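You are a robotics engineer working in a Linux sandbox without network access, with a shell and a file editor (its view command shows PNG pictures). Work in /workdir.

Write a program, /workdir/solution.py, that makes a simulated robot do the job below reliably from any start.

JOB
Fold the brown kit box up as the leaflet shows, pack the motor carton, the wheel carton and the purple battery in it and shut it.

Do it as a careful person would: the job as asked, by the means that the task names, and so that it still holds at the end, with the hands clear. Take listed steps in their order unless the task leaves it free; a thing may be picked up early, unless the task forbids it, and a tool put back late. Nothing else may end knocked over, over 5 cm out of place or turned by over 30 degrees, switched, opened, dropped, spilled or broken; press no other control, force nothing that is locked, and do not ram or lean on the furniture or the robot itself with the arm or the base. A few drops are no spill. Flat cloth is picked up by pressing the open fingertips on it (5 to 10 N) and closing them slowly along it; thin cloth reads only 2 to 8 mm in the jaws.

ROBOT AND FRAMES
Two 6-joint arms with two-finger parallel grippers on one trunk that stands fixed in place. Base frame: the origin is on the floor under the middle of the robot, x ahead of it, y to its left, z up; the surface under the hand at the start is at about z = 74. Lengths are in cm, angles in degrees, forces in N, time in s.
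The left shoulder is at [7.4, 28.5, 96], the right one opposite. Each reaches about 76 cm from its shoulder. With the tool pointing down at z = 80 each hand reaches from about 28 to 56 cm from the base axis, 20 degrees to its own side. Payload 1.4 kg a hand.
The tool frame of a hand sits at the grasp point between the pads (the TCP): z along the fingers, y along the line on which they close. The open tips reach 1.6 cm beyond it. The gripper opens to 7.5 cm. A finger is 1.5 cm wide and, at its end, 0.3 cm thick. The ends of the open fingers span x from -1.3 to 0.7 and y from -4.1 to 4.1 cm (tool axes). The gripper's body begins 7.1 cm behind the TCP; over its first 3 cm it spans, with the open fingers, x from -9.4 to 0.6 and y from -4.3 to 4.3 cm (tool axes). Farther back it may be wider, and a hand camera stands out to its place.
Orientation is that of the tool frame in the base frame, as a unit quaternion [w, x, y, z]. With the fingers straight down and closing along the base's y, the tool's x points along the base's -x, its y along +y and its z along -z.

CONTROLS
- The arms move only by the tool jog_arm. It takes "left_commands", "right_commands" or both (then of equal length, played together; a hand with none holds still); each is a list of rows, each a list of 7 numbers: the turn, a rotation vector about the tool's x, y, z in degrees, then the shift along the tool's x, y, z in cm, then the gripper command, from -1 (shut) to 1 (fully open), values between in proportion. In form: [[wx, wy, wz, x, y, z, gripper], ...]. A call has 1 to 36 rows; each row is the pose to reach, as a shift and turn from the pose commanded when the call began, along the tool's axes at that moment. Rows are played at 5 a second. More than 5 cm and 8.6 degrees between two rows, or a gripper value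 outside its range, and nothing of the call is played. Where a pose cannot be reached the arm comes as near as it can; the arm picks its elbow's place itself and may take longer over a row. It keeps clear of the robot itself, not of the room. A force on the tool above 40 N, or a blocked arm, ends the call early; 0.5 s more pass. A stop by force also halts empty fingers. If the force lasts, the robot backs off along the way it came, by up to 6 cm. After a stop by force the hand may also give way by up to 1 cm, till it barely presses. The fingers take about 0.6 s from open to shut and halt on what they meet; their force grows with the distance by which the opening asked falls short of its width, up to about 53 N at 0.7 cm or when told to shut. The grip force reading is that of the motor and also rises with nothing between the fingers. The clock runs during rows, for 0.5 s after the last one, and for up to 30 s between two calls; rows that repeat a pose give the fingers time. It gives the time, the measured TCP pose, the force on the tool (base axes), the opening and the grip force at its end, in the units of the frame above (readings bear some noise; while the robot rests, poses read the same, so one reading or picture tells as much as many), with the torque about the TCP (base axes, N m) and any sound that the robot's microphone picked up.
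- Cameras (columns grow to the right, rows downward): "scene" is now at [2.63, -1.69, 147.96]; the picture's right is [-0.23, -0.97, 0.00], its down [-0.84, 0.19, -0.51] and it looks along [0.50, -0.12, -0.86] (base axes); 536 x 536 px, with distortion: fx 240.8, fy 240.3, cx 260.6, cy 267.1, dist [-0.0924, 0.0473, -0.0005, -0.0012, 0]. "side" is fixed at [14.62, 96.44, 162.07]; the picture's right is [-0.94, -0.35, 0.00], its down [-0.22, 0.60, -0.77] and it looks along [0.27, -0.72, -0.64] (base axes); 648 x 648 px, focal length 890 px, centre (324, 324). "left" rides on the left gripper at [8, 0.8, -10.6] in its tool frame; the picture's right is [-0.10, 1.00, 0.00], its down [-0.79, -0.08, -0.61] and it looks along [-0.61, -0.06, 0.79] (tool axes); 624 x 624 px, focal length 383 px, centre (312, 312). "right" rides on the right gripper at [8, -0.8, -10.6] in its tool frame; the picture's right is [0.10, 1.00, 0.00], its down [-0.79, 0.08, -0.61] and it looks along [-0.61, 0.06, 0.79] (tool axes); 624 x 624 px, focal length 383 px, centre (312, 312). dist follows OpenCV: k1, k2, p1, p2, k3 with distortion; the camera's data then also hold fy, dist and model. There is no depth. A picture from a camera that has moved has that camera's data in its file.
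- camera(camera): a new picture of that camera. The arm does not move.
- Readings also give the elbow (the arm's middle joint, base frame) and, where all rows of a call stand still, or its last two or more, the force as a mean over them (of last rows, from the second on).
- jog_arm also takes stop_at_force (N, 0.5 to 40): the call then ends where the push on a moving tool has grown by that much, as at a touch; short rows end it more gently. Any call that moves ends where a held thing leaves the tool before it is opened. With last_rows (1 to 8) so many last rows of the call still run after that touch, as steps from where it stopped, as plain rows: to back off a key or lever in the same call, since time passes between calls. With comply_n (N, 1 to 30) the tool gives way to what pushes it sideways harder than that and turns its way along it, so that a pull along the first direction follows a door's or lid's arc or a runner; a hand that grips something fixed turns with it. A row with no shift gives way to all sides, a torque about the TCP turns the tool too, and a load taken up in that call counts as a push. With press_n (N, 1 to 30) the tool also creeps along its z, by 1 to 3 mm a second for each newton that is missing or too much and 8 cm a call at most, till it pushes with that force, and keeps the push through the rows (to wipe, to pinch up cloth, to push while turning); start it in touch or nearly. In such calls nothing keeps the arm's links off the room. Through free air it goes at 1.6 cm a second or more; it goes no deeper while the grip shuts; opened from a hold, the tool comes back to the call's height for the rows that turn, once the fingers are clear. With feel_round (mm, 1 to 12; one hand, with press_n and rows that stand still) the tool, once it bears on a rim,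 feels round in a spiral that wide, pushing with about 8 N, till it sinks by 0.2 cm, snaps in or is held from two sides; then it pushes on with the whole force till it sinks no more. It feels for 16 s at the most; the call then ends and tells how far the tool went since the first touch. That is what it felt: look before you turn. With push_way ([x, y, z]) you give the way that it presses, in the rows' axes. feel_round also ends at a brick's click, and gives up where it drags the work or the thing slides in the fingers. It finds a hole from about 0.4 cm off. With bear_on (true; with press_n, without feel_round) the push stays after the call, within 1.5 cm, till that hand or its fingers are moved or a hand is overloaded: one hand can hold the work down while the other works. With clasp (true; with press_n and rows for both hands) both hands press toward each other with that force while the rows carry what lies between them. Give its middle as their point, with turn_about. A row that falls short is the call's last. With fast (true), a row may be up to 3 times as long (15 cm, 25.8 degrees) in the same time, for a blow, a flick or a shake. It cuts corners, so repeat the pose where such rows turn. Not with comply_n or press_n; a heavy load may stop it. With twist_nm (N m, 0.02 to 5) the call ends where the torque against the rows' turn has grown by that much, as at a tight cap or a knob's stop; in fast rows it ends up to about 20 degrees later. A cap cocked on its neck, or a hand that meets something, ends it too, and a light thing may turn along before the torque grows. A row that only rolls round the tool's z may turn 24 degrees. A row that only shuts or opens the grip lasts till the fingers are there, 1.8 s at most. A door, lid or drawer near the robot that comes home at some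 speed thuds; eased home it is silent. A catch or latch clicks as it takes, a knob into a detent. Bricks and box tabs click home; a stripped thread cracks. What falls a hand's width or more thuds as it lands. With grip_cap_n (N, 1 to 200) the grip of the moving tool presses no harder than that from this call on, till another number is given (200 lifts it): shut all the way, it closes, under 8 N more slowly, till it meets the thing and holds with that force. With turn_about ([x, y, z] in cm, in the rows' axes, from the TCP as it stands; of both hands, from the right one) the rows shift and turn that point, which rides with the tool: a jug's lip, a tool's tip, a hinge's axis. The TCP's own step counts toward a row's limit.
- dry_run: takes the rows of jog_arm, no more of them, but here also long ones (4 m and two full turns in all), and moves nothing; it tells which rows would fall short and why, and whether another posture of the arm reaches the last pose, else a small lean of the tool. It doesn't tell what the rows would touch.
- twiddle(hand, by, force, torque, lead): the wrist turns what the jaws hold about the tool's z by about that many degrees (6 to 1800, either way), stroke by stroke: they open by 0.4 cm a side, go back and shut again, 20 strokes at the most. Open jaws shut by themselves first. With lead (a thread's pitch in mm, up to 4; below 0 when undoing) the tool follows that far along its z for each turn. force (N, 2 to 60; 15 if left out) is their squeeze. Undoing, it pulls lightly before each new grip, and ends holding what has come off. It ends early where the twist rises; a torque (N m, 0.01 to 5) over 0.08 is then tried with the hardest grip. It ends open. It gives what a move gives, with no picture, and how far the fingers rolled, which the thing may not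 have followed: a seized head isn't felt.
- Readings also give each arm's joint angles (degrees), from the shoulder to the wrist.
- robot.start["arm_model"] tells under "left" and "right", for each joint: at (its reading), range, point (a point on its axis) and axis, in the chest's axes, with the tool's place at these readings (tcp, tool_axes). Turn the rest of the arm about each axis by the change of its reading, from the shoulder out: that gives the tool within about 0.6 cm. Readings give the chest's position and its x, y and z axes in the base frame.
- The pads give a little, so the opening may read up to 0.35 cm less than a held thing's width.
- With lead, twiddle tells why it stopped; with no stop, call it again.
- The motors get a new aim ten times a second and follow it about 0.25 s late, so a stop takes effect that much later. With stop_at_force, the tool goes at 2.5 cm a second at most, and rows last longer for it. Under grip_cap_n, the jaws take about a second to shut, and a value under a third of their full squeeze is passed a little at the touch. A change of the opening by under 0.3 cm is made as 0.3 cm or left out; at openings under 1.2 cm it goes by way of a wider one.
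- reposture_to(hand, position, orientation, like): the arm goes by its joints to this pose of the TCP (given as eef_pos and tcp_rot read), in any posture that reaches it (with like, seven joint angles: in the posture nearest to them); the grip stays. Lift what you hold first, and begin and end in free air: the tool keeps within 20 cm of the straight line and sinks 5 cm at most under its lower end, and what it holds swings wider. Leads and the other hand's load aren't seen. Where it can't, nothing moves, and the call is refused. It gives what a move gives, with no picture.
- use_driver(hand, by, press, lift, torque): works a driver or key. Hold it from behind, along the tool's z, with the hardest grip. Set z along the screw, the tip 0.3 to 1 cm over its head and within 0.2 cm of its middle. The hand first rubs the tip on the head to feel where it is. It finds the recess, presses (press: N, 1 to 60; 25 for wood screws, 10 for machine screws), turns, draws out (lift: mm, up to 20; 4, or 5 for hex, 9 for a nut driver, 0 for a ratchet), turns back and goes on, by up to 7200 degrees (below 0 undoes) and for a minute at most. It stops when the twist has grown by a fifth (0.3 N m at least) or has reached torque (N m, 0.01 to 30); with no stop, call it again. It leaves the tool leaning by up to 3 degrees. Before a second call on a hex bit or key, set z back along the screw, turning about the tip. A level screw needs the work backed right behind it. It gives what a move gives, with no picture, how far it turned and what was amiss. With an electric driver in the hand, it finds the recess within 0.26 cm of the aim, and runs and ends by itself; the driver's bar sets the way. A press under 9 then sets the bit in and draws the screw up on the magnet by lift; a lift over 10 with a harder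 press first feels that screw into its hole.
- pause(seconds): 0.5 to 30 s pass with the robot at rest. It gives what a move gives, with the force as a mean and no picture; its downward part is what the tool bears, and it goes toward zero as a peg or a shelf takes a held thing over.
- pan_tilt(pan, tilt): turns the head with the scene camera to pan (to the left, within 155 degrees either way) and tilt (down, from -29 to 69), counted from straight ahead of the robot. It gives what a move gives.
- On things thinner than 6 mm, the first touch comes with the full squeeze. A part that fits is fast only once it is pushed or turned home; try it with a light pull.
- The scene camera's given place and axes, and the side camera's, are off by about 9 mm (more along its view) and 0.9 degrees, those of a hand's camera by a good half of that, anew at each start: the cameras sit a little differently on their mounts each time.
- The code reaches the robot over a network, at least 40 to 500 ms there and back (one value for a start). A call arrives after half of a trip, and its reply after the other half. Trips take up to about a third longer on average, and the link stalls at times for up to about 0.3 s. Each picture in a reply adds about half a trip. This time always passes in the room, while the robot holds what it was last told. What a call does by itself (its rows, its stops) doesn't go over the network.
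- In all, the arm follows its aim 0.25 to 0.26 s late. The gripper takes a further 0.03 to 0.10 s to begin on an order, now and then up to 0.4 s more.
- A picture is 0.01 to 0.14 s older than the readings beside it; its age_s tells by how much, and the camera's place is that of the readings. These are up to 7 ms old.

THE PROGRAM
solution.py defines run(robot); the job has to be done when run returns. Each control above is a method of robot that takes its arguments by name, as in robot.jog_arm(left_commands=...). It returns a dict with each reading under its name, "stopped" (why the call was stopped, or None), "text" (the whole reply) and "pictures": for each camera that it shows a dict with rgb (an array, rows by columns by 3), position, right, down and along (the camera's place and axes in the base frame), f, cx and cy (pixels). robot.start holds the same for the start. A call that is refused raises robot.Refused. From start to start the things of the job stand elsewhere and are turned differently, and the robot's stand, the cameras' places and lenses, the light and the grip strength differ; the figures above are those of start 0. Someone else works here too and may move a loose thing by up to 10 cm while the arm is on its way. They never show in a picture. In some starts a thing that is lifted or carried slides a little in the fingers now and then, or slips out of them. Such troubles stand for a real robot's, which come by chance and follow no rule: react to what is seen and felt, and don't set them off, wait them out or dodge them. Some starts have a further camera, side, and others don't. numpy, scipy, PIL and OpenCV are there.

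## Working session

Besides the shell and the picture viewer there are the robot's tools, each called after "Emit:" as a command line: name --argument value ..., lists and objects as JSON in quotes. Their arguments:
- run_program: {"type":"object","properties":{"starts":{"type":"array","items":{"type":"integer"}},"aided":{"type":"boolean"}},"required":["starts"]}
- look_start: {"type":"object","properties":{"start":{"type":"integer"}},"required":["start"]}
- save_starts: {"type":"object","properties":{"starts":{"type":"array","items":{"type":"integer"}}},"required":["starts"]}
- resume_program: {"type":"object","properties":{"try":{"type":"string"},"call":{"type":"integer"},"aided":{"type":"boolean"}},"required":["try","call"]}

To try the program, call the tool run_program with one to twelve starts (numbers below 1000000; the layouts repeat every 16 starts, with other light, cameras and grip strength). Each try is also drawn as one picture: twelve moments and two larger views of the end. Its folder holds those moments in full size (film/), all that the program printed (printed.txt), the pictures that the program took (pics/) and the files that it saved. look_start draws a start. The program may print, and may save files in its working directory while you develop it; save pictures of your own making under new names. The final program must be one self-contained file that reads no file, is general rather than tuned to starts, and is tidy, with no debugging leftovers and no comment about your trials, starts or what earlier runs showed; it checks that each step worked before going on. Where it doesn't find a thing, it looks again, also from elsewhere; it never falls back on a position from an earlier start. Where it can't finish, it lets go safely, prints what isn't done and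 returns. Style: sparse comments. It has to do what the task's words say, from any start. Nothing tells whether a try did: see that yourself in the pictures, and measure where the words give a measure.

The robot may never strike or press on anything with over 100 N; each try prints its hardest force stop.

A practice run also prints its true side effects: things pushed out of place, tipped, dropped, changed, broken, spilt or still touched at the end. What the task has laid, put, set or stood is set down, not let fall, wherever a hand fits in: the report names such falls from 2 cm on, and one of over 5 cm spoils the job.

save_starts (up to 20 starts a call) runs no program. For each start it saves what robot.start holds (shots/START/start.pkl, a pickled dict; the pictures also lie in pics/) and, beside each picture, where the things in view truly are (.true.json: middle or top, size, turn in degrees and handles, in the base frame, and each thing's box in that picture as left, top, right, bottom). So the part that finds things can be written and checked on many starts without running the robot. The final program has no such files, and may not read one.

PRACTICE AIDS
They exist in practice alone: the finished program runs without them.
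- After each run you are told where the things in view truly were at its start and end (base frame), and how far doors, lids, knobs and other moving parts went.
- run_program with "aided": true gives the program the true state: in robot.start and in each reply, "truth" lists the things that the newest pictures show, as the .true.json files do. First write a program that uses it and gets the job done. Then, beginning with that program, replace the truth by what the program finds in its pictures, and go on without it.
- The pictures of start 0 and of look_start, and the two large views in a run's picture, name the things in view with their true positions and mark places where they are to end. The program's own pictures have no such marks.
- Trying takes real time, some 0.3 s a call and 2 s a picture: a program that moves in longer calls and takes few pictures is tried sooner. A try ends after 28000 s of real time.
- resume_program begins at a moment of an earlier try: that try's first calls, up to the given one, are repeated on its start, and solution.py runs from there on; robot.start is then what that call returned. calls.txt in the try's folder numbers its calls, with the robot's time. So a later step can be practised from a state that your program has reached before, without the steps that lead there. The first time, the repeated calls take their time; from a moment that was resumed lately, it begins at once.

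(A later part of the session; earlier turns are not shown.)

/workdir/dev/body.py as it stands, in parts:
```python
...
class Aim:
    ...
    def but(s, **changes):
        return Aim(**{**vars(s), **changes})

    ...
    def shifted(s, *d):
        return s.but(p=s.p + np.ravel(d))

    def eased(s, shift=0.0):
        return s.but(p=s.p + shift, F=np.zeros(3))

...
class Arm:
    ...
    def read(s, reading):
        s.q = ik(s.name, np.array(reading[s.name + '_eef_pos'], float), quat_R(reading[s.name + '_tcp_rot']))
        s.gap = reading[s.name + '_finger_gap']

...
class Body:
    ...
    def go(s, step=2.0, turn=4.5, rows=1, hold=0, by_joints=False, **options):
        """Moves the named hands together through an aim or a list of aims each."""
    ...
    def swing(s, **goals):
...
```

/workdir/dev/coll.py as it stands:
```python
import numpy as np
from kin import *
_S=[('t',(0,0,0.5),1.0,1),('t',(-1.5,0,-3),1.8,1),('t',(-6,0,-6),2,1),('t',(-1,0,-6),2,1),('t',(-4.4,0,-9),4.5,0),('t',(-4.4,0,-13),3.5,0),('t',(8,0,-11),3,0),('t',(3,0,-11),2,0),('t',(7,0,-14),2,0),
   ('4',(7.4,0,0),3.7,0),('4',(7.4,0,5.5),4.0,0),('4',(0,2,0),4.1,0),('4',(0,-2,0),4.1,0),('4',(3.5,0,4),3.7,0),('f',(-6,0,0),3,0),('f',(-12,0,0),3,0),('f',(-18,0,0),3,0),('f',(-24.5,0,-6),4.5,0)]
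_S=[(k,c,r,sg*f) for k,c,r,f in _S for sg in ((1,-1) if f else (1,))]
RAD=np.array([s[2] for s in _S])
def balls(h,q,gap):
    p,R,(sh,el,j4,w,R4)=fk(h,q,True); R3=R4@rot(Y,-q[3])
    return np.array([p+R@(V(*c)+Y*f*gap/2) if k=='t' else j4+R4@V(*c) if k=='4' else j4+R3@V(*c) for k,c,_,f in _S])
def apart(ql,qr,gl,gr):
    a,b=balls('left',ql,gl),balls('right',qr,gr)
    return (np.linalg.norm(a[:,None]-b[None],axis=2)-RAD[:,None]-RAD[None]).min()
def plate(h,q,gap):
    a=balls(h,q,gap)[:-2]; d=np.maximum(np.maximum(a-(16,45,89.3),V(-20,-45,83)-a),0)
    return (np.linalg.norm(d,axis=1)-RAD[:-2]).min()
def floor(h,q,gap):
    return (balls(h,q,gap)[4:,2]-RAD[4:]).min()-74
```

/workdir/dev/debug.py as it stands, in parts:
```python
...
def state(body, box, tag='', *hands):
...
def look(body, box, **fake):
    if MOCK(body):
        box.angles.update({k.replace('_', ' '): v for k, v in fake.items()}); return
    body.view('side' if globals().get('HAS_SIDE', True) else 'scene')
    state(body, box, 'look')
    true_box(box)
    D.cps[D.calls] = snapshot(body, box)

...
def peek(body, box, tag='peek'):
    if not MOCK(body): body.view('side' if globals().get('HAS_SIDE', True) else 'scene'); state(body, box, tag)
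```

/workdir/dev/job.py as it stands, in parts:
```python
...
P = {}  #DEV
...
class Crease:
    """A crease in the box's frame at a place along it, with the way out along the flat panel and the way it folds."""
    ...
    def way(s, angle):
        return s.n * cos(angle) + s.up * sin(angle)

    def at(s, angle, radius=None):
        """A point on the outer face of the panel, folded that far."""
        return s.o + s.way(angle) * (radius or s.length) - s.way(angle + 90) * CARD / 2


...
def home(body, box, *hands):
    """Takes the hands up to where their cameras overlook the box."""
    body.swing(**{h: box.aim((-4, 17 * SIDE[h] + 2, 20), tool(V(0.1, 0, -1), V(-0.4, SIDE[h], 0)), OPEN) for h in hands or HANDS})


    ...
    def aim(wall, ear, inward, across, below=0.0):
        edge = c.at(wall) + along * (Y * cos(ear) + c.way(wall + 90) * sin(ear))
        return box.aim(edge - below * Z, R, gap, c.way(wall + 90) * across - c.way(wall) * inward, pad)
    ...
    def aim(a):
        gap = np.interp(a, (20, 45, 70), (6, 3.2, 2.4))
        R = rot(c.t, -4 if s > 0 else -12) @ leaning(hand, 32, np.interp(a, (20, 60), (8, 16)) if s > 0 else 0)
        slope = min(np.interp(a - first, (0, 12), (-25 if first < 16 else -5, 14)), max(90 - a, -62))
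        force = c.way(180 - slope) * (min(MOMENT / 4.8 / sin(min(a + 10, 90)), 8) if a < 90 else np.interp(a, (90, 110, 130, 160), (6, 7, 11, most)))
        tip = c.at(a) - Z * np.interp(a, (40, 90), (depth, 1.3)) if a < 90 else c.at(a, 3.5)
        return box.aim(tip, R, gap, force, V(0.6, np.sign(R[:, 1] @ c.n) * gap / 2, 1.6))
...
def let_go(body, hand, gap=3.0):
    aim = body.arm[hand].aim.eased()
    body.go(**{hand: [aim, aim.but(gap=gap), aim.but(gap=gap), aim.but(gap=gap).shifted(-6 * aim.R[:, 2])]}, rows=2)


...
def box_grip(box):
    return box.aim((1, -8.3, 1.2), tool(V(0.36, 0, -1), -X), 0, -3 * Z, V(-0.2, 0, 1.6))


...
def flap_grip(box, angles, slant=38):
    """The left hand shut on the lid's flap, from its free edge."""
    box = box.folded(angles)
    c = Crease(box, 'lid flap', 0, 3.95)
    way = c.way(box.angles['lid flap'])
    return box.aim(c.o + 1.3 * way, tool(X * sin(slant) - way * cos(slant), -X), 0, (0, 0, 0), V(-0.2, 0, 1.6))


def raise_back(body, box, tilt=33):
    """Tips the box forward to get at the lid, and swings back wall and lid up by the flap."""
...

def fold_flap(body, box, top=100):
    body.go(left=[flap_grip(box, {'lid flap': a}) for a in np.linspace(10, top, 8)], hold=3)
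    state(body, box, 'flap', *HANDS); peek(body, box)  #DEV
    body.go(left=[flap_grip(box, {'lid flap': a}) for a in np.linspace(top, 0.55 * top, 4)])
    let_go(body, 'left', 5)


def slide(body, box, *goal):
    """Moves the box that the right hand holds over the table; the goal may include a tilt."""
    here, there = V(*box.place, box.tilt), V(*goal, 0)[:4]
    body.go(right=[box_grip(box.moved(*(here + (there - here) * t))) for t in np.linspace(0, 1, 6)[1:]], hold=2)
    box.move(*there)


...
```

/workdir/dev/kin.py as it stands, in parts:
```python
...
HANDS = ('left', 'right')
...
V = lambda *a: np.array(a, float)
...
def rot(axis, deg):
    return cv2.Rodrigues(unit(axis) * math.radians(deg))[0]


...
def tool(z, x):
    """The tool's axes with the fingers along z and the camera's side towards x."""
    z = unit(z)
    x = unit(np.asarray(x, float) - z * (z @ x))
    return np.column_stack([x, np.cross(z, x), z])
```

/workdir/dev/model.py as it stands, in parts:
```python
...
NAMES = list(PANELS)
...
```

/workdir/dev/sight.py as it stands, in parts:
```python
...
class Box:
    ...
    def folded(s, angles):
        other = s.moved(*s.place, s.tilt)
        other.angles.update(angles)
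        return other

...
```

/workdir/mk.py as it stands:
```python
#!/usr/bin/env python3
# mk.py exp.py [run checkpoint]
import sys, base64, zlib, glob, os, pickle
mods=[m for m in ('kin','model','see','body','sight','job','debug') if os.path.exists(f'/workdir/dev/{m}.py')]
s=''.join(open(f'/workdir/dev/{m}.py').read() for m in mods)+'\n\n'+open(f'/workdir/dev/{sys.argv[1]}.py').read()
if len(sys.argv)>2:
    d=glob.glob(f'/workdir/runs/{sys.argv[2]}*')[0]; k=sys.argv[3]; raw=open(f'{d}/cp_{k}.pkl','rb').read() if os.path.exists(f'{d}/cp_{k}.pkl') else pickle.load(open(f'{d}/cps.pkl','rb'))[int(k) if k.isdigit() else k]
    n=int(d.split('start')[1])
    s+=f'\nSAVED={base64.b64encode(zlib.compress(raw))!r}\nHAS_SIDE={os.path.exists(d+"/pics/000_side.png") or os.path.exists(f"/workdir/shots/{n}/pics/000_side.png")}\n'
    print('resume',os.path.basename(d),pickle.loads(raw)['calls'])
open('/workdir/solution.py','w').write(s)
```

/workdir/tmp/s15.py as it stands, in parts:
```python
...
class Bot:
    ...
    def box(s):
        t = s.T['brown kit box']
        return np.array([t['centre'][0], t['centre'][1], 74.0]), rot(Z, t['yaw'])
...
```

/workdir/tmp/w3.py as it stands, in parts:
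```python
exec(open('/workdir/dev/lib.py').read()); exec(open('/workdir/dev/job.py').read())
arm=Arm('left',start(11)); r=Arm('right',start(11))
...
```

```bash
cd /workdir && python3 - <<'E'
s=open('dev/job.py').read()
i=s.index('def fold_flap'); j=s.index('def slide(')
s=s[:i]+'''def fold_flap(body, box, top=145):
    """Folds the flap that the left hand holds, with the lid lowered as far as the wrist needs it."""
    grip = lambda a, share: flap_grip(box, {'lid flap': a, **{n: box.angles[n] * share for n in ('back wall', 'lid')}})
    body.go(left=[grip(a, np.interp(a, (50, 130), (1, 0.15))) for a in np.linspace(10, top, 10)], hold=3)
    state(body, box, 'flap', *HANDS); peek(body, box)  #DEV
    body.go(left=[grip(a, share) for a, share in ((top - 20, 0.2), (100, 0.6), (85, 1), (85, 1.3))])
    let_go(body, 'left', 5)


'''+s[j:]
s+='''

def on_lid(box, back, lid, radius, force=0.0, ahead=0.0):
    """The left hand's shut fingertips on the outside of the lid."""
    c = Crease(box.folded({'back wall': back}), 'lid', 0, radius)
    lean = np.interp(back + lid, (50, 100, 180), (58, 48, 25))
    R = rot(X, -lean) @ tool(V(0.5, 0, -1), -X)
    return box.aim(c.at(lid) - 0.3 * c.way(lid + 90), R, 0, force * c.way(lid + 90) - ahead * Y, V(-0.2, 0, 1.6))


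def shoehorn(box, lean=35):
    """The right hand astride the front wall, leaning so that the back of its inner finger leads the flap in."""
    R = rot(X, lean) @ tool(V(0.3, 0, -1), -X)
    return box.aim((1, -8.2, 4.4), R, 1.5, -4 * Z, V(-0.2, 0, 1.6))


def shut_lid(body, box):
    back, lid = box.angles['back wall'], box.angles['lid']
    behind = on_lid(box, back - 12, lid, 14)
    body.swing(left=behind.shifted(box.R @ V(0, 4, 8)))
    body.go(left=[behind.shifted(box.R @ V(0, 3, 1)), behind])
    up = [on_lid(box, *row) for row in ((back + 8, lid + 6, 13.5, 1), (62, 26, 12, 1.5), (78, 26, 9, 2.5), (90, 28, 6.5, 3.5))]
    body.go(left=up, step=1.2, hold=2)
    state(body, box, 'up', *HANDS); peek(body, box)  #DEV
    horn = shoehorn(box)
    body.go(right=[box_grip(box).but(gap=1.5), box_grip(box).but(gap=1.5).eased(2.6 * Z), horn], rows=3, hold=2)
    state(body, box, 'horn', *HANDS); peek(body, box)  #DEV
    for part in ((35, 42, 50), (58, 66), (72, 78), (82,)):
        body.go(left=[on_lid(box, 90, a, 6.5, 4, 2) for a in part], step=0.7, hold=2)
        state(body, box, 'down', *HANDS); peek(body, box)  #DEV
    out = shoehorn(box).but(gap=2.2).eased()
    body.go(right=[out, out.shifted(-2.2 * out.R[:, 2])], rows=3)
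    body.go(left=on_lid(box, 90, 90, 6.5, 10, 2), hold=3)
    state(body, box, 'pressed', *HANDS); peek(body, box)  #DEV
    body.go(left=[on_lid(box, 90, 90, 6.5), on_lid(box, 90, 90, 6.5).shifted(10 * Z)], right=out.shifted(-8 * out.R[:, 2]), step=1)
'''
open('dev/job.py','w').write(s)
E
cat > dev/e50.py <<'E'
def exp(body, box):
    P['mute'] = NAMES[1:4] + ['left side', 'right side', 'left front ear', 'right front ear', 'left back ear', 'right back ear']
    raise_back(body, box); look(body, box, back_wall=40, lid=10)
    fold_flap(body, box); home(body, box, 'left'); look(body, box, lid_flap=80)
    shut_lid(body, box); look(body, box)
E
./mk.py e50 099 334 && python3 dev/mock.py 11; cat tmp/out.txt | grep -v '^\[' 
```

```text
resume 099_start11 334
mock ok 70
  near fold_flap:1049: arms/sent/plate/table/joint/endlag [-0.4 -1.3  5.2  3.3 19.6 -0.6]
  near let_go:883: arms/sent/plate/table/joint/endlag [-2.8 -3.5  6.9  6.6 19.3 -0.7]
  near home:771: arms/sent/plate/table/joint/endlag [-2.6 -2.1  8.3  6.6 22.1 -2.3]
```

```bash
cd /workdir && ls && ls dev && wc -l dev/{kin,model,see,body,sight,job,debug}.py && cat dev/job.py
```

```text
dev
mk.py
pics
runs
shots
show.sh
solution.py
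start0
tmp
an1.py
an2.py
base.py
base0.py
body.py
calls.py
coll.py
debug.py
e1.py
e10.py
e11.py
e12.py
e13.py
e14.py
e15.py
e16.py
e17.py
e18.py
e19.py
e2.py
e20.py
e21.py
e22.py
e23.py
e24.py
e25.py
e26.py
e27.py
e28.py
e29.py
e3.py
e30.py
e31.py
e32.py
e33.py
e34.py
e35.py
e36.py
e37.py
e38.py
e39.py
e4.py
e40.py
e41.py
e42.py
e43.py
e44.py
e45.py
e46.py
e47.py
e48.py
e49.py
e5.py
e50.py
e6.py
e7.py
e8.py
e9.py
geo.py
job.py
kin.py
kin_test.py
lib.py
mock.py
model.py
mont.py
see.py
sight.py
  102 dev/kin.py
   82 dev/model.py
  166 dev/see.py
  241 dev/body.py
  145 dev/sight.py
  399 dev/job.py
  134 dev/debug.py
 1269 total


OTHER = {'left': 'right', 'right': 'left'}
WORKER = {'left': 'right', 'right': 'left'}  # the hand that folds each side wall
P = {}  #DEV
MOMENT = 22.0  # N cm at which a long crease yields
sin, cos = lambda a: math.sin(math.radians(a)), lambda a: math.cos(math.radians(a))


class Crease:
    """A crease in the box's frame at a place along it, with the way out along the flat panel and the way it folds."""
    def __init__(s, box, name, along, length):
        parent, hinge, _ = PANELS[name]
        R, t = frames(box.angles)[parent]
        n = V(*hinge[2:], 0)
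        s.o = R @ (V(hinge[0], hinge[1], CARD / 2) + abs(np.cross(n, Z)) * along) + t
        s.n, s.up, s.length, s.name = R @ n, R @ Z, length, name
        s.t = np.cross(s.n, s.up)

    def way(s, angle):
        return s.n * cos(angle) + s.up * sin(angle)

    def at(s, angle, radius=None):
        """A point on the outer face of the panel, folded that far."""
        return s.o + s.way(angle) * (radius or s.length) - s.way(angle + 90) * CARD / 2


def leaning(hand, degrees, out=0):
    """The fingers lean away from the other hand and close across the box."""
    return tool(V(math.tan(math.radians(out)), -SIDE[hand] * math.tan(math.radians(degrees)), -1), SIDE[hand] * Y)


def home(body, box, *hands):
    """Takes the hands up to where their cameras overlook the box."""
    body.swing(**{h: box.aim((-4, 17 * SIDE[h] + 2, 20), tool(V(0.1, 0, -1), V(-0.4, SIDE[h], 0)), OPEN) for h in hands or HANDS})


def drag(body, box, goal):
    stages = [Box(*(box.place + (goal - box.place) * t)) for t in np.linspace(0, 1, 5)]
    paths = {}
    for h, v in (('left', 18), ('right', -8)):
        points = [b.at(0, v, CARD) for b in stages]
        pull = 7 * (0.5 * unit(points[-1] - points[0]) - Z)
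        a, b = (Aim(p, tool(V(0.1, -0.25 * SIDE[h], -1), -X)) for p in (points[0], points[-1]))
        paths[h] = [a.shifted(3 * Z), a, a.but(F=-7 * Z), *(a.but(p=p, F=pull) for p in points), b.but(F=pull), b.but(F=-7 * Z), b, b.shifted(4 * Z)]
    body.swing(**{h: p[0] for h, p in paths.items()})
    body.go(**{h: p[1:] for h, p in paths.items()}, step=1)
    box.move(*goal)


def holder(box, hand, u, v, lean=40, turn=0, gap=4.0):
    """The aim that sets a hand on the card and presses it down lightly."""
    return box.aim((u, v, CARD), rot(Z, turn) @ leaning(hand, lean), gap, -9 * Z, V(0.6, 0, 1.6))


def push(body, hand, aims, hold, press=18, **options):
    """One hand goes through the aims while the other holds the card down against it; both end with a light load."""
    held = [hold.but(F=-press * Z - a.F * (0.6, 0.6, 0)) for a in aims[:-1]]
    body.go(**{hand: aims, OTHER[hand]: held + [hold]}, **options)


def land(body, hand, aims, hold):
    """Brings one hand down through the aims and sets the other on the card."""
    body.swing(**{hand: aims[0].eased(5 * Z), OTHER[hand]: hold.eased(5 * Z)})
    body.go(**{hand: aims, OTHER[hand]: [hold.eased(), hold]}, step=1.2)


def leave(body, rise=6):
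    body.go(**{h: [a.aim.eased(), a.aim.eased(rise * Z)] for h, a in body.arm.items()}, step=1.5)


def start_far_side(body, box, along=2.9):
    """Starts the far wall's crease by pushing on the edge of its back ear: bent up, the ear is a lever."""
    c, gap = Crease(box, 'right side', 8.33, 4.55), 5.0
    R = rot(c.t, -8) @ leaning('left', 32)
    pad = V(0.6, np.sign(R[:, 1] @ c.n) * gap / 2, 1.6)

    def aim(wall, ear, inward, across, below=0.0):
        edge = c.at(wall) + along * (Y * cos(ear) + c.way(wall + 90) * sin(ear))
        return box.aim(edge - below * Z, R, gap, c.way(wall + 90) * across - c.way(wall) * inward, pad)
    hold = holder(box, 'right', -6.5, 7.3 + along, 35, -40)
    out = box.R @ c.n
    beside = aim(0, 0, 0, -2).shifted(0.6 * out)
    engage = [aim(0, 0, 4, -4)] + [aim(0, 0, 8, -5)] * 3 + [aim(0, 0, 8, -1)]
    land(body, 'left', [beside.eased(Z), beside], hold)
    state(body, box, 'landed', 'left')  #DEV
    if box.angles['right back ear'] < 12:
        push(body, 'left', engage + [aim(3, 7, 7, 1), aim(8, 24, 6, 2), aim(10, 50, 5, 2), aim(10, 50, 0, 0).shifted(Z)], hold, step=0.7)
        state(body, box, 'ear', 'left')  #DEV
        body.go(left=[aim(10, 50, 0, 0).shifted(2 * out + Z), beside.eased(Z + 0.3 * out), beside], step=1.2)
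        state(body, box, 'again', 'left')  #DEV
    sweep = [aim(wall, ear, 9.5, 2.2, 0.5) for wall, ear in ((6, 20), (12, 32), (20, 42), (30, 45), (45, 45), (45, 45))]
    push(body, 'left', engage + sweep + [aim(35, 45, 0, 0).shifted(out)], hold, step=0.6)
    state(body, box, 'start', 'left')  #DEV
    body.go(left=aim(25, 45, 0, 0).shifted(2.5 * out))
    leave(body)


def raise_side(body, box, side, top=100, most=11):
    """Sweeps a started side wall up with a pad against its edge, and on with the fingertip on its face."""
    hand, name = WORKER[side], side + ' side'
    s = SIDE[hand]
    c = Crease(box, name, 2.5 * s, 4.8)
    first = box.angles[name]
    depth = min(c.at(first)[2], 1.3)

    def aim(a):
        gap = np.interp(a, (20, 45, 70), (6, 3.2, 2.4))
        R = rot(c.t, -4 if s > 0 else -12) @ leaning(hand, 32, np.interp(a, (20, 60), (8, 16)) if s > 0 else 0)
        slope = min(np.interp(a - first, (0, 12), (-25 if first < 16 else -5, 14)), max(90 - a, -62))
        force = c.way(180 - slope) * (min(MOMENT / 4.8 / sin(min(a + 10, 90)), 8) if a < 90 else np.interp(a, (90, 110, 130, 160), (6, 7, 11, most)))
        tip = c.at(a) - Z * np.interp(a, (40, 90), (depth, 1.3)) if a < 90 else c.at(a, 3.5)
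        return box.aim(tip, R, gap, force, V(0.6, np.sign(R[:, 1] @ c.n) * gap / 2, 1.6))
    hold = holder(box, OTHER[hand], -5 * s, -2.2 * s, 38, -25 if s > 0 else -5)
    beside = aim(first).eased(0.7 * box.R @ c.n)
    land(body, hand, [beside.shifted(Z), beside], hold)
    angles = np.r_[first, first, np.arange(first, 45, 4), np.arange(max(first + 5, 50), top, 10), top, top, top]
    push(body, hand, [aim(a) for a in angles] + [aim(top - 15).eased()], hold, step=0.9)
    state(body, box, 'sweep', hand)  #DEV
    body.go(**{hand: [aim(a).eased() for a in np.linspace(top - 15, 0.55 * top - 8, 4)]})
    leave(body)


def wall_grip(box, side, angle, v=7.9, lean=22, tilt=0.0):
    """The left hand shut on a side wall, with the floor tilted up about the near crease."""
    wall, near = Crease(box, side + ' side', v, 4.8), Crease(box, 'left side', v, 4.8)
    foot = near.o + rot(wall.t, tilt) @ (wall.o - near.o)
    return box.aim(foot + wall.way(angle) * 2.3, rot(wall.t, angle - 90) @ leaning('left', lean), 0, -2 * Z, V(0.6, 0, 1.6))


def take_wall(body, box, side, angle, **where):
    grip, out = wall_grip(box, side, angle, **where), 4.8 * cos(box.angles[side + ' side'])
    around = grip.eased((out / 2 - 2.3 * cos(angle) - 0.2) * box.R @ Crease(box, side + ' side', 0, 0).n).but(gap=abs(out) + 3.5)
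    body.swing(left=around.shifted(6 * Z))
    body.go(left=around, step=1)
    body.go(left=grip.but(gap=1.6), rows=6)
    for _ in range(4):
        body.go(left=grip, hold=2)
        if body.arm['left'].gap < 0.4:
            break
    state(body, box, 'pinched', 'left')  #DEV
    return grip


def let_go(body, hand, gap=3.0):
    aim = body.arm[hand].aim.eased()
    body.go(**{hand: [aim, aim.but(gap=gap), aim.but(gap=gap), aim.but(gap=gap).shifted(-6 * aim.R[:, 2])]}, rows=2)


def start_near_side(body, box, tilt=70):
    """Holds the near wall on the table and swings the rest of the blank up about its crease."""
    hold = box.aim((-10.9, -3, CARD), leaning('right', 20, 12), 0, -15 * Z, V(0.6, 0, 1.6))
    take_wall(body, box, 'right', 90)
    body.swing(right=hold.eased(5 * Z))
    body.go(right=[hold.eased(), hold.but(F=-9 * Z)], step=1.2)
    swing = [wall_grip(box, 'right', 90 + t / 3, tilt=t).eased() for t in np.linspace(0, tilt, 8)]
    body.go(left=swing, right=hold, hold=4)
    state(body, box, 'tilted', *HANDS)  #DEV
    body.go(left=swing[:2:-1], right=hold)
    body.go(right=[hold.eased(), hold.eased(V(-2, -3, 5))], step=1.2)
    body.go(left=swing[2::-1])
    state(body, box, 'down', *HANDS)  #DEV


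def press_side(body, box, side, top=170, most=18):
    """Presses a side wall far over, so that it springs back to upright."""
    hand = WORKER[side]
    s = SIDE[hand]
    c = Crease(box, side + ' side', 2 * s, 4.8)
    R = tool(V(0.14 if s > 0 else 0.3, -s * 0.3, -1), s * Y)

    def aim(a, force=0.0):
        return box.aim(c.at(a, 3.2) - 0.5 * c.way(a + 90), R, 0, c.way(180 - max(90 - a, -75)) * force, TIP)
    hold = holder(box, OTHER[hand], -4 * s, -6 * s, 38, 0)
    first = box.angles[side + ' side']
    beside = aim(first).shifted(1.5 * box.R @ c.n)
    land(body, hand, [beside.shifted(2 * Z), beside], hold)
    over = [aim(a, np.interp(a, (70, 90, 130, 170), (1, 2, 8, most))) for a in np.r_[np.arange(first, top, 10), top, top, top, top]]
    push(body, hand, over + [aim(top - 10)], hold, step=0.7)
    body.go(**{hand: [aim(a) for a in (130, 110, 90)]})
    leave(body)


def swing_ear(body, box, name, top=168):
    """Swings an ear in over the floor with a shut hand, well past square so that it stays there."""
    hand = 'right' if 'front' in name else 'left'
    first = box.angles[name]
    c = Crease(box, name, 0, 4.2)
    c.o = c.o + c.t * (2.0 - c.o[2]) / c.t[2]
    R = leaning(hand, 31)

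    def aim(a, push=1.5, clear=0.0):
        towards = c.way(a + 90)
        reach = max((R @ V(x, y, 0)) @ towards for x in (0.6, -1.6) for y in (0.6, -0.6))
        return box.aim(c.at(a) - towards * (reach + clear), R, 0, towards * push, V(0, 0, 1.6))
    beside = aim(first, 0, 2.0)
    body.swing(**{hand: beside.shifted(7 * Z)})
    body.go(**{hand: beside}, step=1.2)
    body.go(**{hand: [aim(a) for a in np.r_[np.arange(first, top, 12), top, top, top]]}, step=1.2)
    state(body, box, 'ear', hand)  #DEV
    body.go(**{hand: [aim(a, 0) for a in np.linspace(top, 75, 5)] + [aim(75, 0).shifted(7 * Z)]}, step=1.5)


def fold_front_ear(body, box, side):
    take_wall(body, box, side, 82, v=5.5, lean=32)
    swing_ear(body, box.folded({side + ' side': 82}), side + ' front ear')
    body.go(left=wall_grip(box, side, 94, v=5.5, lean=32), hold=2)
    let_go(body, 'left')


def start_front(body, box, tilt=38):
    """Holds the front wall on the table and swings the rest of the box up about its crease."""
    hold = box.aim((2, -12.0, CARD), leaning('right', 36, 6), 0, -13 * Z, V(0.6, 0, 1.6))
    grip = take_wall(body, box, 'right', 90, v=5.5, lean=36)
    body.swing(right=hold.eased(8 * Z))
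    body.go(right=[hold.eased(), hold.but(F=-9 * Z)], step=1.2)
    swing = [grip.eased().about(box.at(0, -8.65, 0), box.R @ X, t) for t in np.linspace(0, tilt, 6)]
    body.go(left=swing, right=hold, hold=3)
    state(body, box, 'tilted', *HANDS)  #DEV
    body.go(left=swing[:2:-1], right=hold)
    body.go(right=[hold.eased(), hold.eased(V(0, -5, 8))], step=1.2)
    body.go(left=swing[2::-1] + [grip])
    state(body, box, 'down', *HANDS)  #DEV
    let_go(body, 'left')


def on_flap(box, wall, top, inner, radius, force=0.0, slope=None, room=None, lean=20):
    """The right hand's inner fingertip on the inner wall; with room, the outer one stands that far from the front wall."""
    c = Crease(box.folded({'front wall': wall, 'wall top': top}), 'inner wall', 0, 4.45)
    front, total = Crease(box, 'front wall', 0, 4.8), wall + top + inner
    R = rot(X, lean) @ tool(V(0.04, 0, -1), -X)
    across = R[:, 1] * np.sign(R[1, 1])
    facing = inner + max(80 - total, 0)
    tip = c.at(inner) - (4.45 - radius) * c.way(facing)
    normal = front.way(wall + 90)
    gap = 0.0 if room is None else np.clip(((tip - front.at(wall)) @ normal + room) / (across @ normal), 0, OPEN)
    along = c.way(facing + 90) if slope is None else Y * cos(slope) + Z * sin(slope)
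    return box.aim(tip, R, gap, along * force, V(-0.2, np.sign(R[1, 1]) * (gap / 2 + 0.3 * (total < 160)), 1.6))


def roll_front(body, box):
    """Pushes the front wall upright, rolls the inner wall over the ears, and squeezes the two till the tabs click."""
    wall, top, inner = (box.angles[n] for n in ('front wall', 'wall top', 'inner wall'))
    hold = holder(box, 'left', 0, 3, 38, 0)
    beside = on_flap(box, wall, top, inner, 2.7).shifted(-2 * box.R @ Y)
    land(body, 'right', [beside.eased(2 * Z), beside], hold)
    up = [on_flap(box, a, top + 3, inner + 3, 2.3, 3, room=np.interp(a, (35, 85), (0, 5)) if a > 35 else None) for a in np.arange(wall, 86, 10)]
    over = [on_flap(box, 91, a, 8, 2.2, 4.5, -a * 1.05, 4.6 - a / 25) for a in (10, 25, 40, 55) if a > top]
    down = [on_flap(box, 91, *row) for row in (
        (70, 9, 2.3, 5.5, -72, 1.8), (85, 10, 2.4, 6.5, -80, 0.9), (92, 22, 2.6, 7, -80, 0.3), (94, 32, 2.8, 7, -75, 0.1, 15),
        (96, 42, 3.3, 6, -70, 0, 8), (96, 52, 4.2, 5, -70, 0, 3))]
    if P.get('pics'):  #DEV
        for k, part in enumerate([up + over] + [[d] for d in down]):  #DEV
            push(body, 'right', part + part[-1:] * 2, hold, step=0.6); state(body, box, 'roll', 'right')  #DEV
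        peek(body, box)  #DEV
    else: push(body, 'right', up + over + down + down[-1:] * 2, hold, step=0.6)
    shut = box.aim((0, -8.3, 0.5), tool(V(0.04, 0, -1), -X), 0, V(0, 0, -2), V(-0.2, 0, 1.6))
    body.go(right=shut.shifted(0.9 * box.R @ Y).but(gap=2.8, F=-4 * Z), rows=3, hold=2)
    state(body, box, 'low', 'right')  #DEV
    body.go(right=shut, rows=4, hold=3)
    state(body, box, 'shut', 'right')  #DEV
    body.go(right=shut.but(F=-14 * Z), hold=4, grip_cap_n=6)
    state(body, box, 'seat', 'right')  #DEV
    if P.get('pics'): peek(body, box)  #DEV
    body.go(right=[shut.eased(), shut.eased().but(gap=OPEN), shut.eased(11 * Z).but(gap=OPEN)], rows=3, grip_cap_n=200)
    leave(body)


def box_grip(box):
    return box.aim((1, -8.3, 1.2), tool(V(0.36, 0, -1), -X), 0, -3 * Z, V(-0.2, 0, 1.6))


def take_box(body, box):
    """The right hand shuts on the doubled front wall, to hold the box and to move it."""
    grip = box_grip(box)
    body.swing(right=grip.eased(7 * Z).but(gap=4))
    body.go(right=grip.eased().but(gap=4), step=1.2)
    body.go(right=grip, hold=4)
    state(body, box, 'taken', 'right')  #DEV


def flap_grip(box, angles, slant=38):
    """The left hand shut on the lid's flap, from its free edge."""
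    box = box.folded(angles)
    c = Crease(box, 'lid flap', 0, 3.95)
    way = c.way(box.angles['lid flap'])
    return box.aim(c.o + 1.3 * way, tool(X * sin(slant) - way * cos(slant), -X), 0, (0, 0, 0), V(-0.2, 0, 1.6))


def raise_back(body, box, tilt=33):
    """Tips the box forward to get at the lid, and swings back wall and lid up by the flap."""
    grip = lambda t, back, lid, flap=0: flap_grip(box.moved(*box.place, t), {'back wall': back, 'lid': lid, 'lid flap': flap})
    slide(body, box, *box.place, tilt)
    first = grip(tilt, -3, -2)
    body.swing(left=first.shifted(-5 * first.R[:, 2] + 6 * Z).but(gap=OPEN))
    body.go(left=[first.shifted(-5 * first.R[:, 2]).but(gap=OPEN), first.but(gap=OPEN)], step=1.2)
    body.go(left=first, rows=5, hold=3)
    state(body, box, 'pinched', *HANDS)  #DEV
    path = [(tilt, 0, 0), (tilt * 0.6, 16, 9), (tilt * 0.25, 30, 18), (0, 42, 26), (0, 58, 30, -5), (0, 78, 34, -14)]
    pulls = [grip(*p).but(F=box.moved(*box.place).R @ V(0, -1, 3) * k) for p, k in zip(path, (0, 0, 0, 0, 0.5, 1))]
    body.go(left=pulls, right=[box_grip(box.moved(*box.place, p[0])) for p in path], hold=2)
    box.move(*box.place)
    state(body, box, 'up', *HANDS); peek(body, box)  #DEV
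    body.go(left=[grip(0, 56, 28), grip(0, 36, 18)])
    state(body, box, 'back', *HANDS)  #DEV


def fold_flap(body, box, top=145):
    """Folds the flap that the left hand holds, with the lid lowered as far as the wrist needs it."""
    grip = lambda a, share: flap_grip(box, {'lid flap': a, **{n: box.angles[n] * share for n in ('back wall', 'lid')}})
    body.go(left=[grip(a, np.interp(a, (50, 130), (1, 0.15))) for a in np.linspace(10, top, 10)], hold=3)
    state(body, box, 'flap', *HANDS); peek(body, box)  #DEV
    body.go(left=[grip(a, share) for a, share in ((top - 20, 0.2), (100, 0.6), (85, 1), (85, 1.3))])
    let_go(body, 'left', 5)


def slide(body, box, *goal):
    """Moves the box that the right hand holds over the table; the goal may include a tilt."""
    here, there = V(*box.place, box.tilt), V(*goal, 0)[:4]
    body.go(right=[box_grip(box.moved(*(here + (there - here) * t))) for t in np.linspace(0, 1, 6)[1:]], hold=2)
    box.move(*there)


def wing_grip(box, side, angle, slant=18):
    """The left hand shut on a wing of the lid, from its upper end."""
    c, up = Crease(box, side + ' lid wing', 25.8, 3.95), frames(box.angles)['lid'][0] @ Y
    return box.aim(c.o + 2.3 * c.way(angle), tool(-up * cos(slant) - c.way(angle) * sin(slant), -c.way(angle)), 0, (0, 0, 0), V(0.6, 0, 1.6))


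def fold_wing(body, box, side, top=156):
    arm = body.arm['left']
    for first in range(0, 60, 5):
        around = wing_grip(box, side, 0).but(R=wing_grip(box, side, first).R, gap=5)
        if arm.free(wing_grip(box, side, first)) and arm.free(around.shifted(-5 * around.R[:, 2])):
            break
    print('first', first)  #DEV
    body.swing(left=around.shifted(-5 * around.R[:, 2]))
    body.go(left=around, step=1.2)
    state(body, box, 'around', 'left'); peek(body, box)  #DEV
    body.go(left=wing_grip(box, side, first), rows=5, hold=3)
    state(body, box, 'pinched', 'left')  #DEV
    body.go(left=[wing_grip(box, side, a) for a in np.linspace(first, top, 12)], hold=3)
    state(body, box, 'wing', 'left'); peek(body, box)  #DEV
    body.go(left=[wing_grip(box, side, a) for a in np.linspace(top, 92, 5)])
    let_go(body, 'left', 4)


def press_wing(body, box, side, lean=23):
    """One fingertip pins the lid to the table, and the shutting jaws draw the other over the wing and press it flat."""
    inward = X * SIDE[side]
    R = tool(-inward * sin(lean) - Z * cos(lean), Y)

    def aim(gap, down=0.0, share=0.0):
        lid, place = frames({n: box.angles[n] * share for n in ('back wall', 'lid')})['lid']
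        return box.aim(lid @ (V(0, 23, CARD) - 3.7 * inward) + place, R, gap, -down * Z, V(0, np.sign(R[:, 1] @ inward) * gap / 2, 1.6))
    body.swing(left=aim(OPEN, 0, 1).shifted(6 * Z))
    body.go(left=[aim(OPEN, 0, share) for share in (1, 0.6, 0.3, 0)] + [aim(OPEN, 10)], step=1.2, hold=1)
    state(body, box, 'laid', 'left')  #DEV
    over = [aim(gap, np.interp(gap, (1.5, 6), (22, 14))) for gap in np.arange(7, 1.2, -0.4)]
    if P.get('pics'):  #DEV
        for k in range(0, len(over), 3): body.go(left=over[k:k + 3] + [over[k + 2].but(F=-12 * Z)], hold=1); state(body, box, 'p', 'left')  #DEV
        peek(body, box); over = over[-1:]  #DEV
    body.go(left=over + over[-1:] * 3 + [aim(gap, 10) for gap in (2, 3, 4, 5, 6, OPEN)] + [aim(OPEN)])
    body.go(left=[aim(OPEN, 0, share).shifted(2 * Z) for share in (0, 0.5)] + [aim(OPEN, 0, 1).shifted(7 * Z)])


def on_lid(box, back, lid, radius, force=0.0, ahead=0.0):
    """The left hand's shut fingertips on the outside of the lid."""
    c = Crease(box.folded({'back wall': back}), 'lid', 0, radius)
    lean = np.interp(back + lid, (50, 100, 180), (58, 48, 25))
    R = rot(X, -lean) @ tool(V(0.5, 0, -1), -X)
    return box.aim(c.at(lid) - 0.3 * c.way(lid + 90), R, 0, force * c.way(lid + 90) - ahead * Y, V(-0.2, 0, 1.6))


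def shoehorn(box, lean=35):
    """The right hand astride the front wall, leaning so that the back of its inner finger leads the flap in."""
    R = rot(X, lean) @ tool(V(0.3, 0, -1), -X)
    return box.aim((1, -8.2, 4.4), R, 1.5, -4 * Z, V(-0.2, 0, 1.6))


def shut_lid(body, box):
    back, lid = box.angles['back wall'], box.angles['lid']
    behind = on_lid(box, back - 12, lid, 14)
    body.swing(left=behind.shifted(box.R @ V(0, 4, 8)))
    body.go(left=[behind.shifted(box.R @ V(0, 3, 1)), behind])
    up = [on_lid(box, *row) for row in ((back + 8, lid + 6, 13.5, 1), (62, 26, 12, 1.5), (78, 26, 9, 2.5), (90, 28, 6.5, 3.5))]
    body.go(left=up, step=1.2, hold=2)
    state(body, box, 'up', *HANDS); peek(body, box)  #DEV
    horn = shoehorn(box)
    body.go(right=[box_grip(box).but(gap=1.5), box_grip(box).but(gap=1.5).eased(2.6 * Z), horn], rows=3, hold=2)
    state(body, box, 'horn', *HANDS); peek(body, box)  #DEV
    for part in ((35, 42, 50), (58, 66), (72, 78), (82,)):
        body.go(left=[on_lid(box, 90, a, 6.5, 4, 2) for a in part], step=0.7, hold=2)
        state(body, box, 'down', *HANDS); peek(body, box)  #DEV
    out = shoehorn(box).but(gap=2.2).eased()
    body.go(right=[out, out.shifted(-2.2 * out.R[:, 2])], rows=3)
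    body.go(left=on_lid(box, 90, 90, 6.5, 10, 2), hold=3)
    state(body, box, 'pressed', *HANDS); peek(body, box)  #DEV
    body.go(left=[on_lid(box, 90, 90, 6.5), on_lid(box, 90, 90, 6.5).shifted(10 * Z)], right=out.shifted(-8 * out.R[:, 2]), step=1)
```

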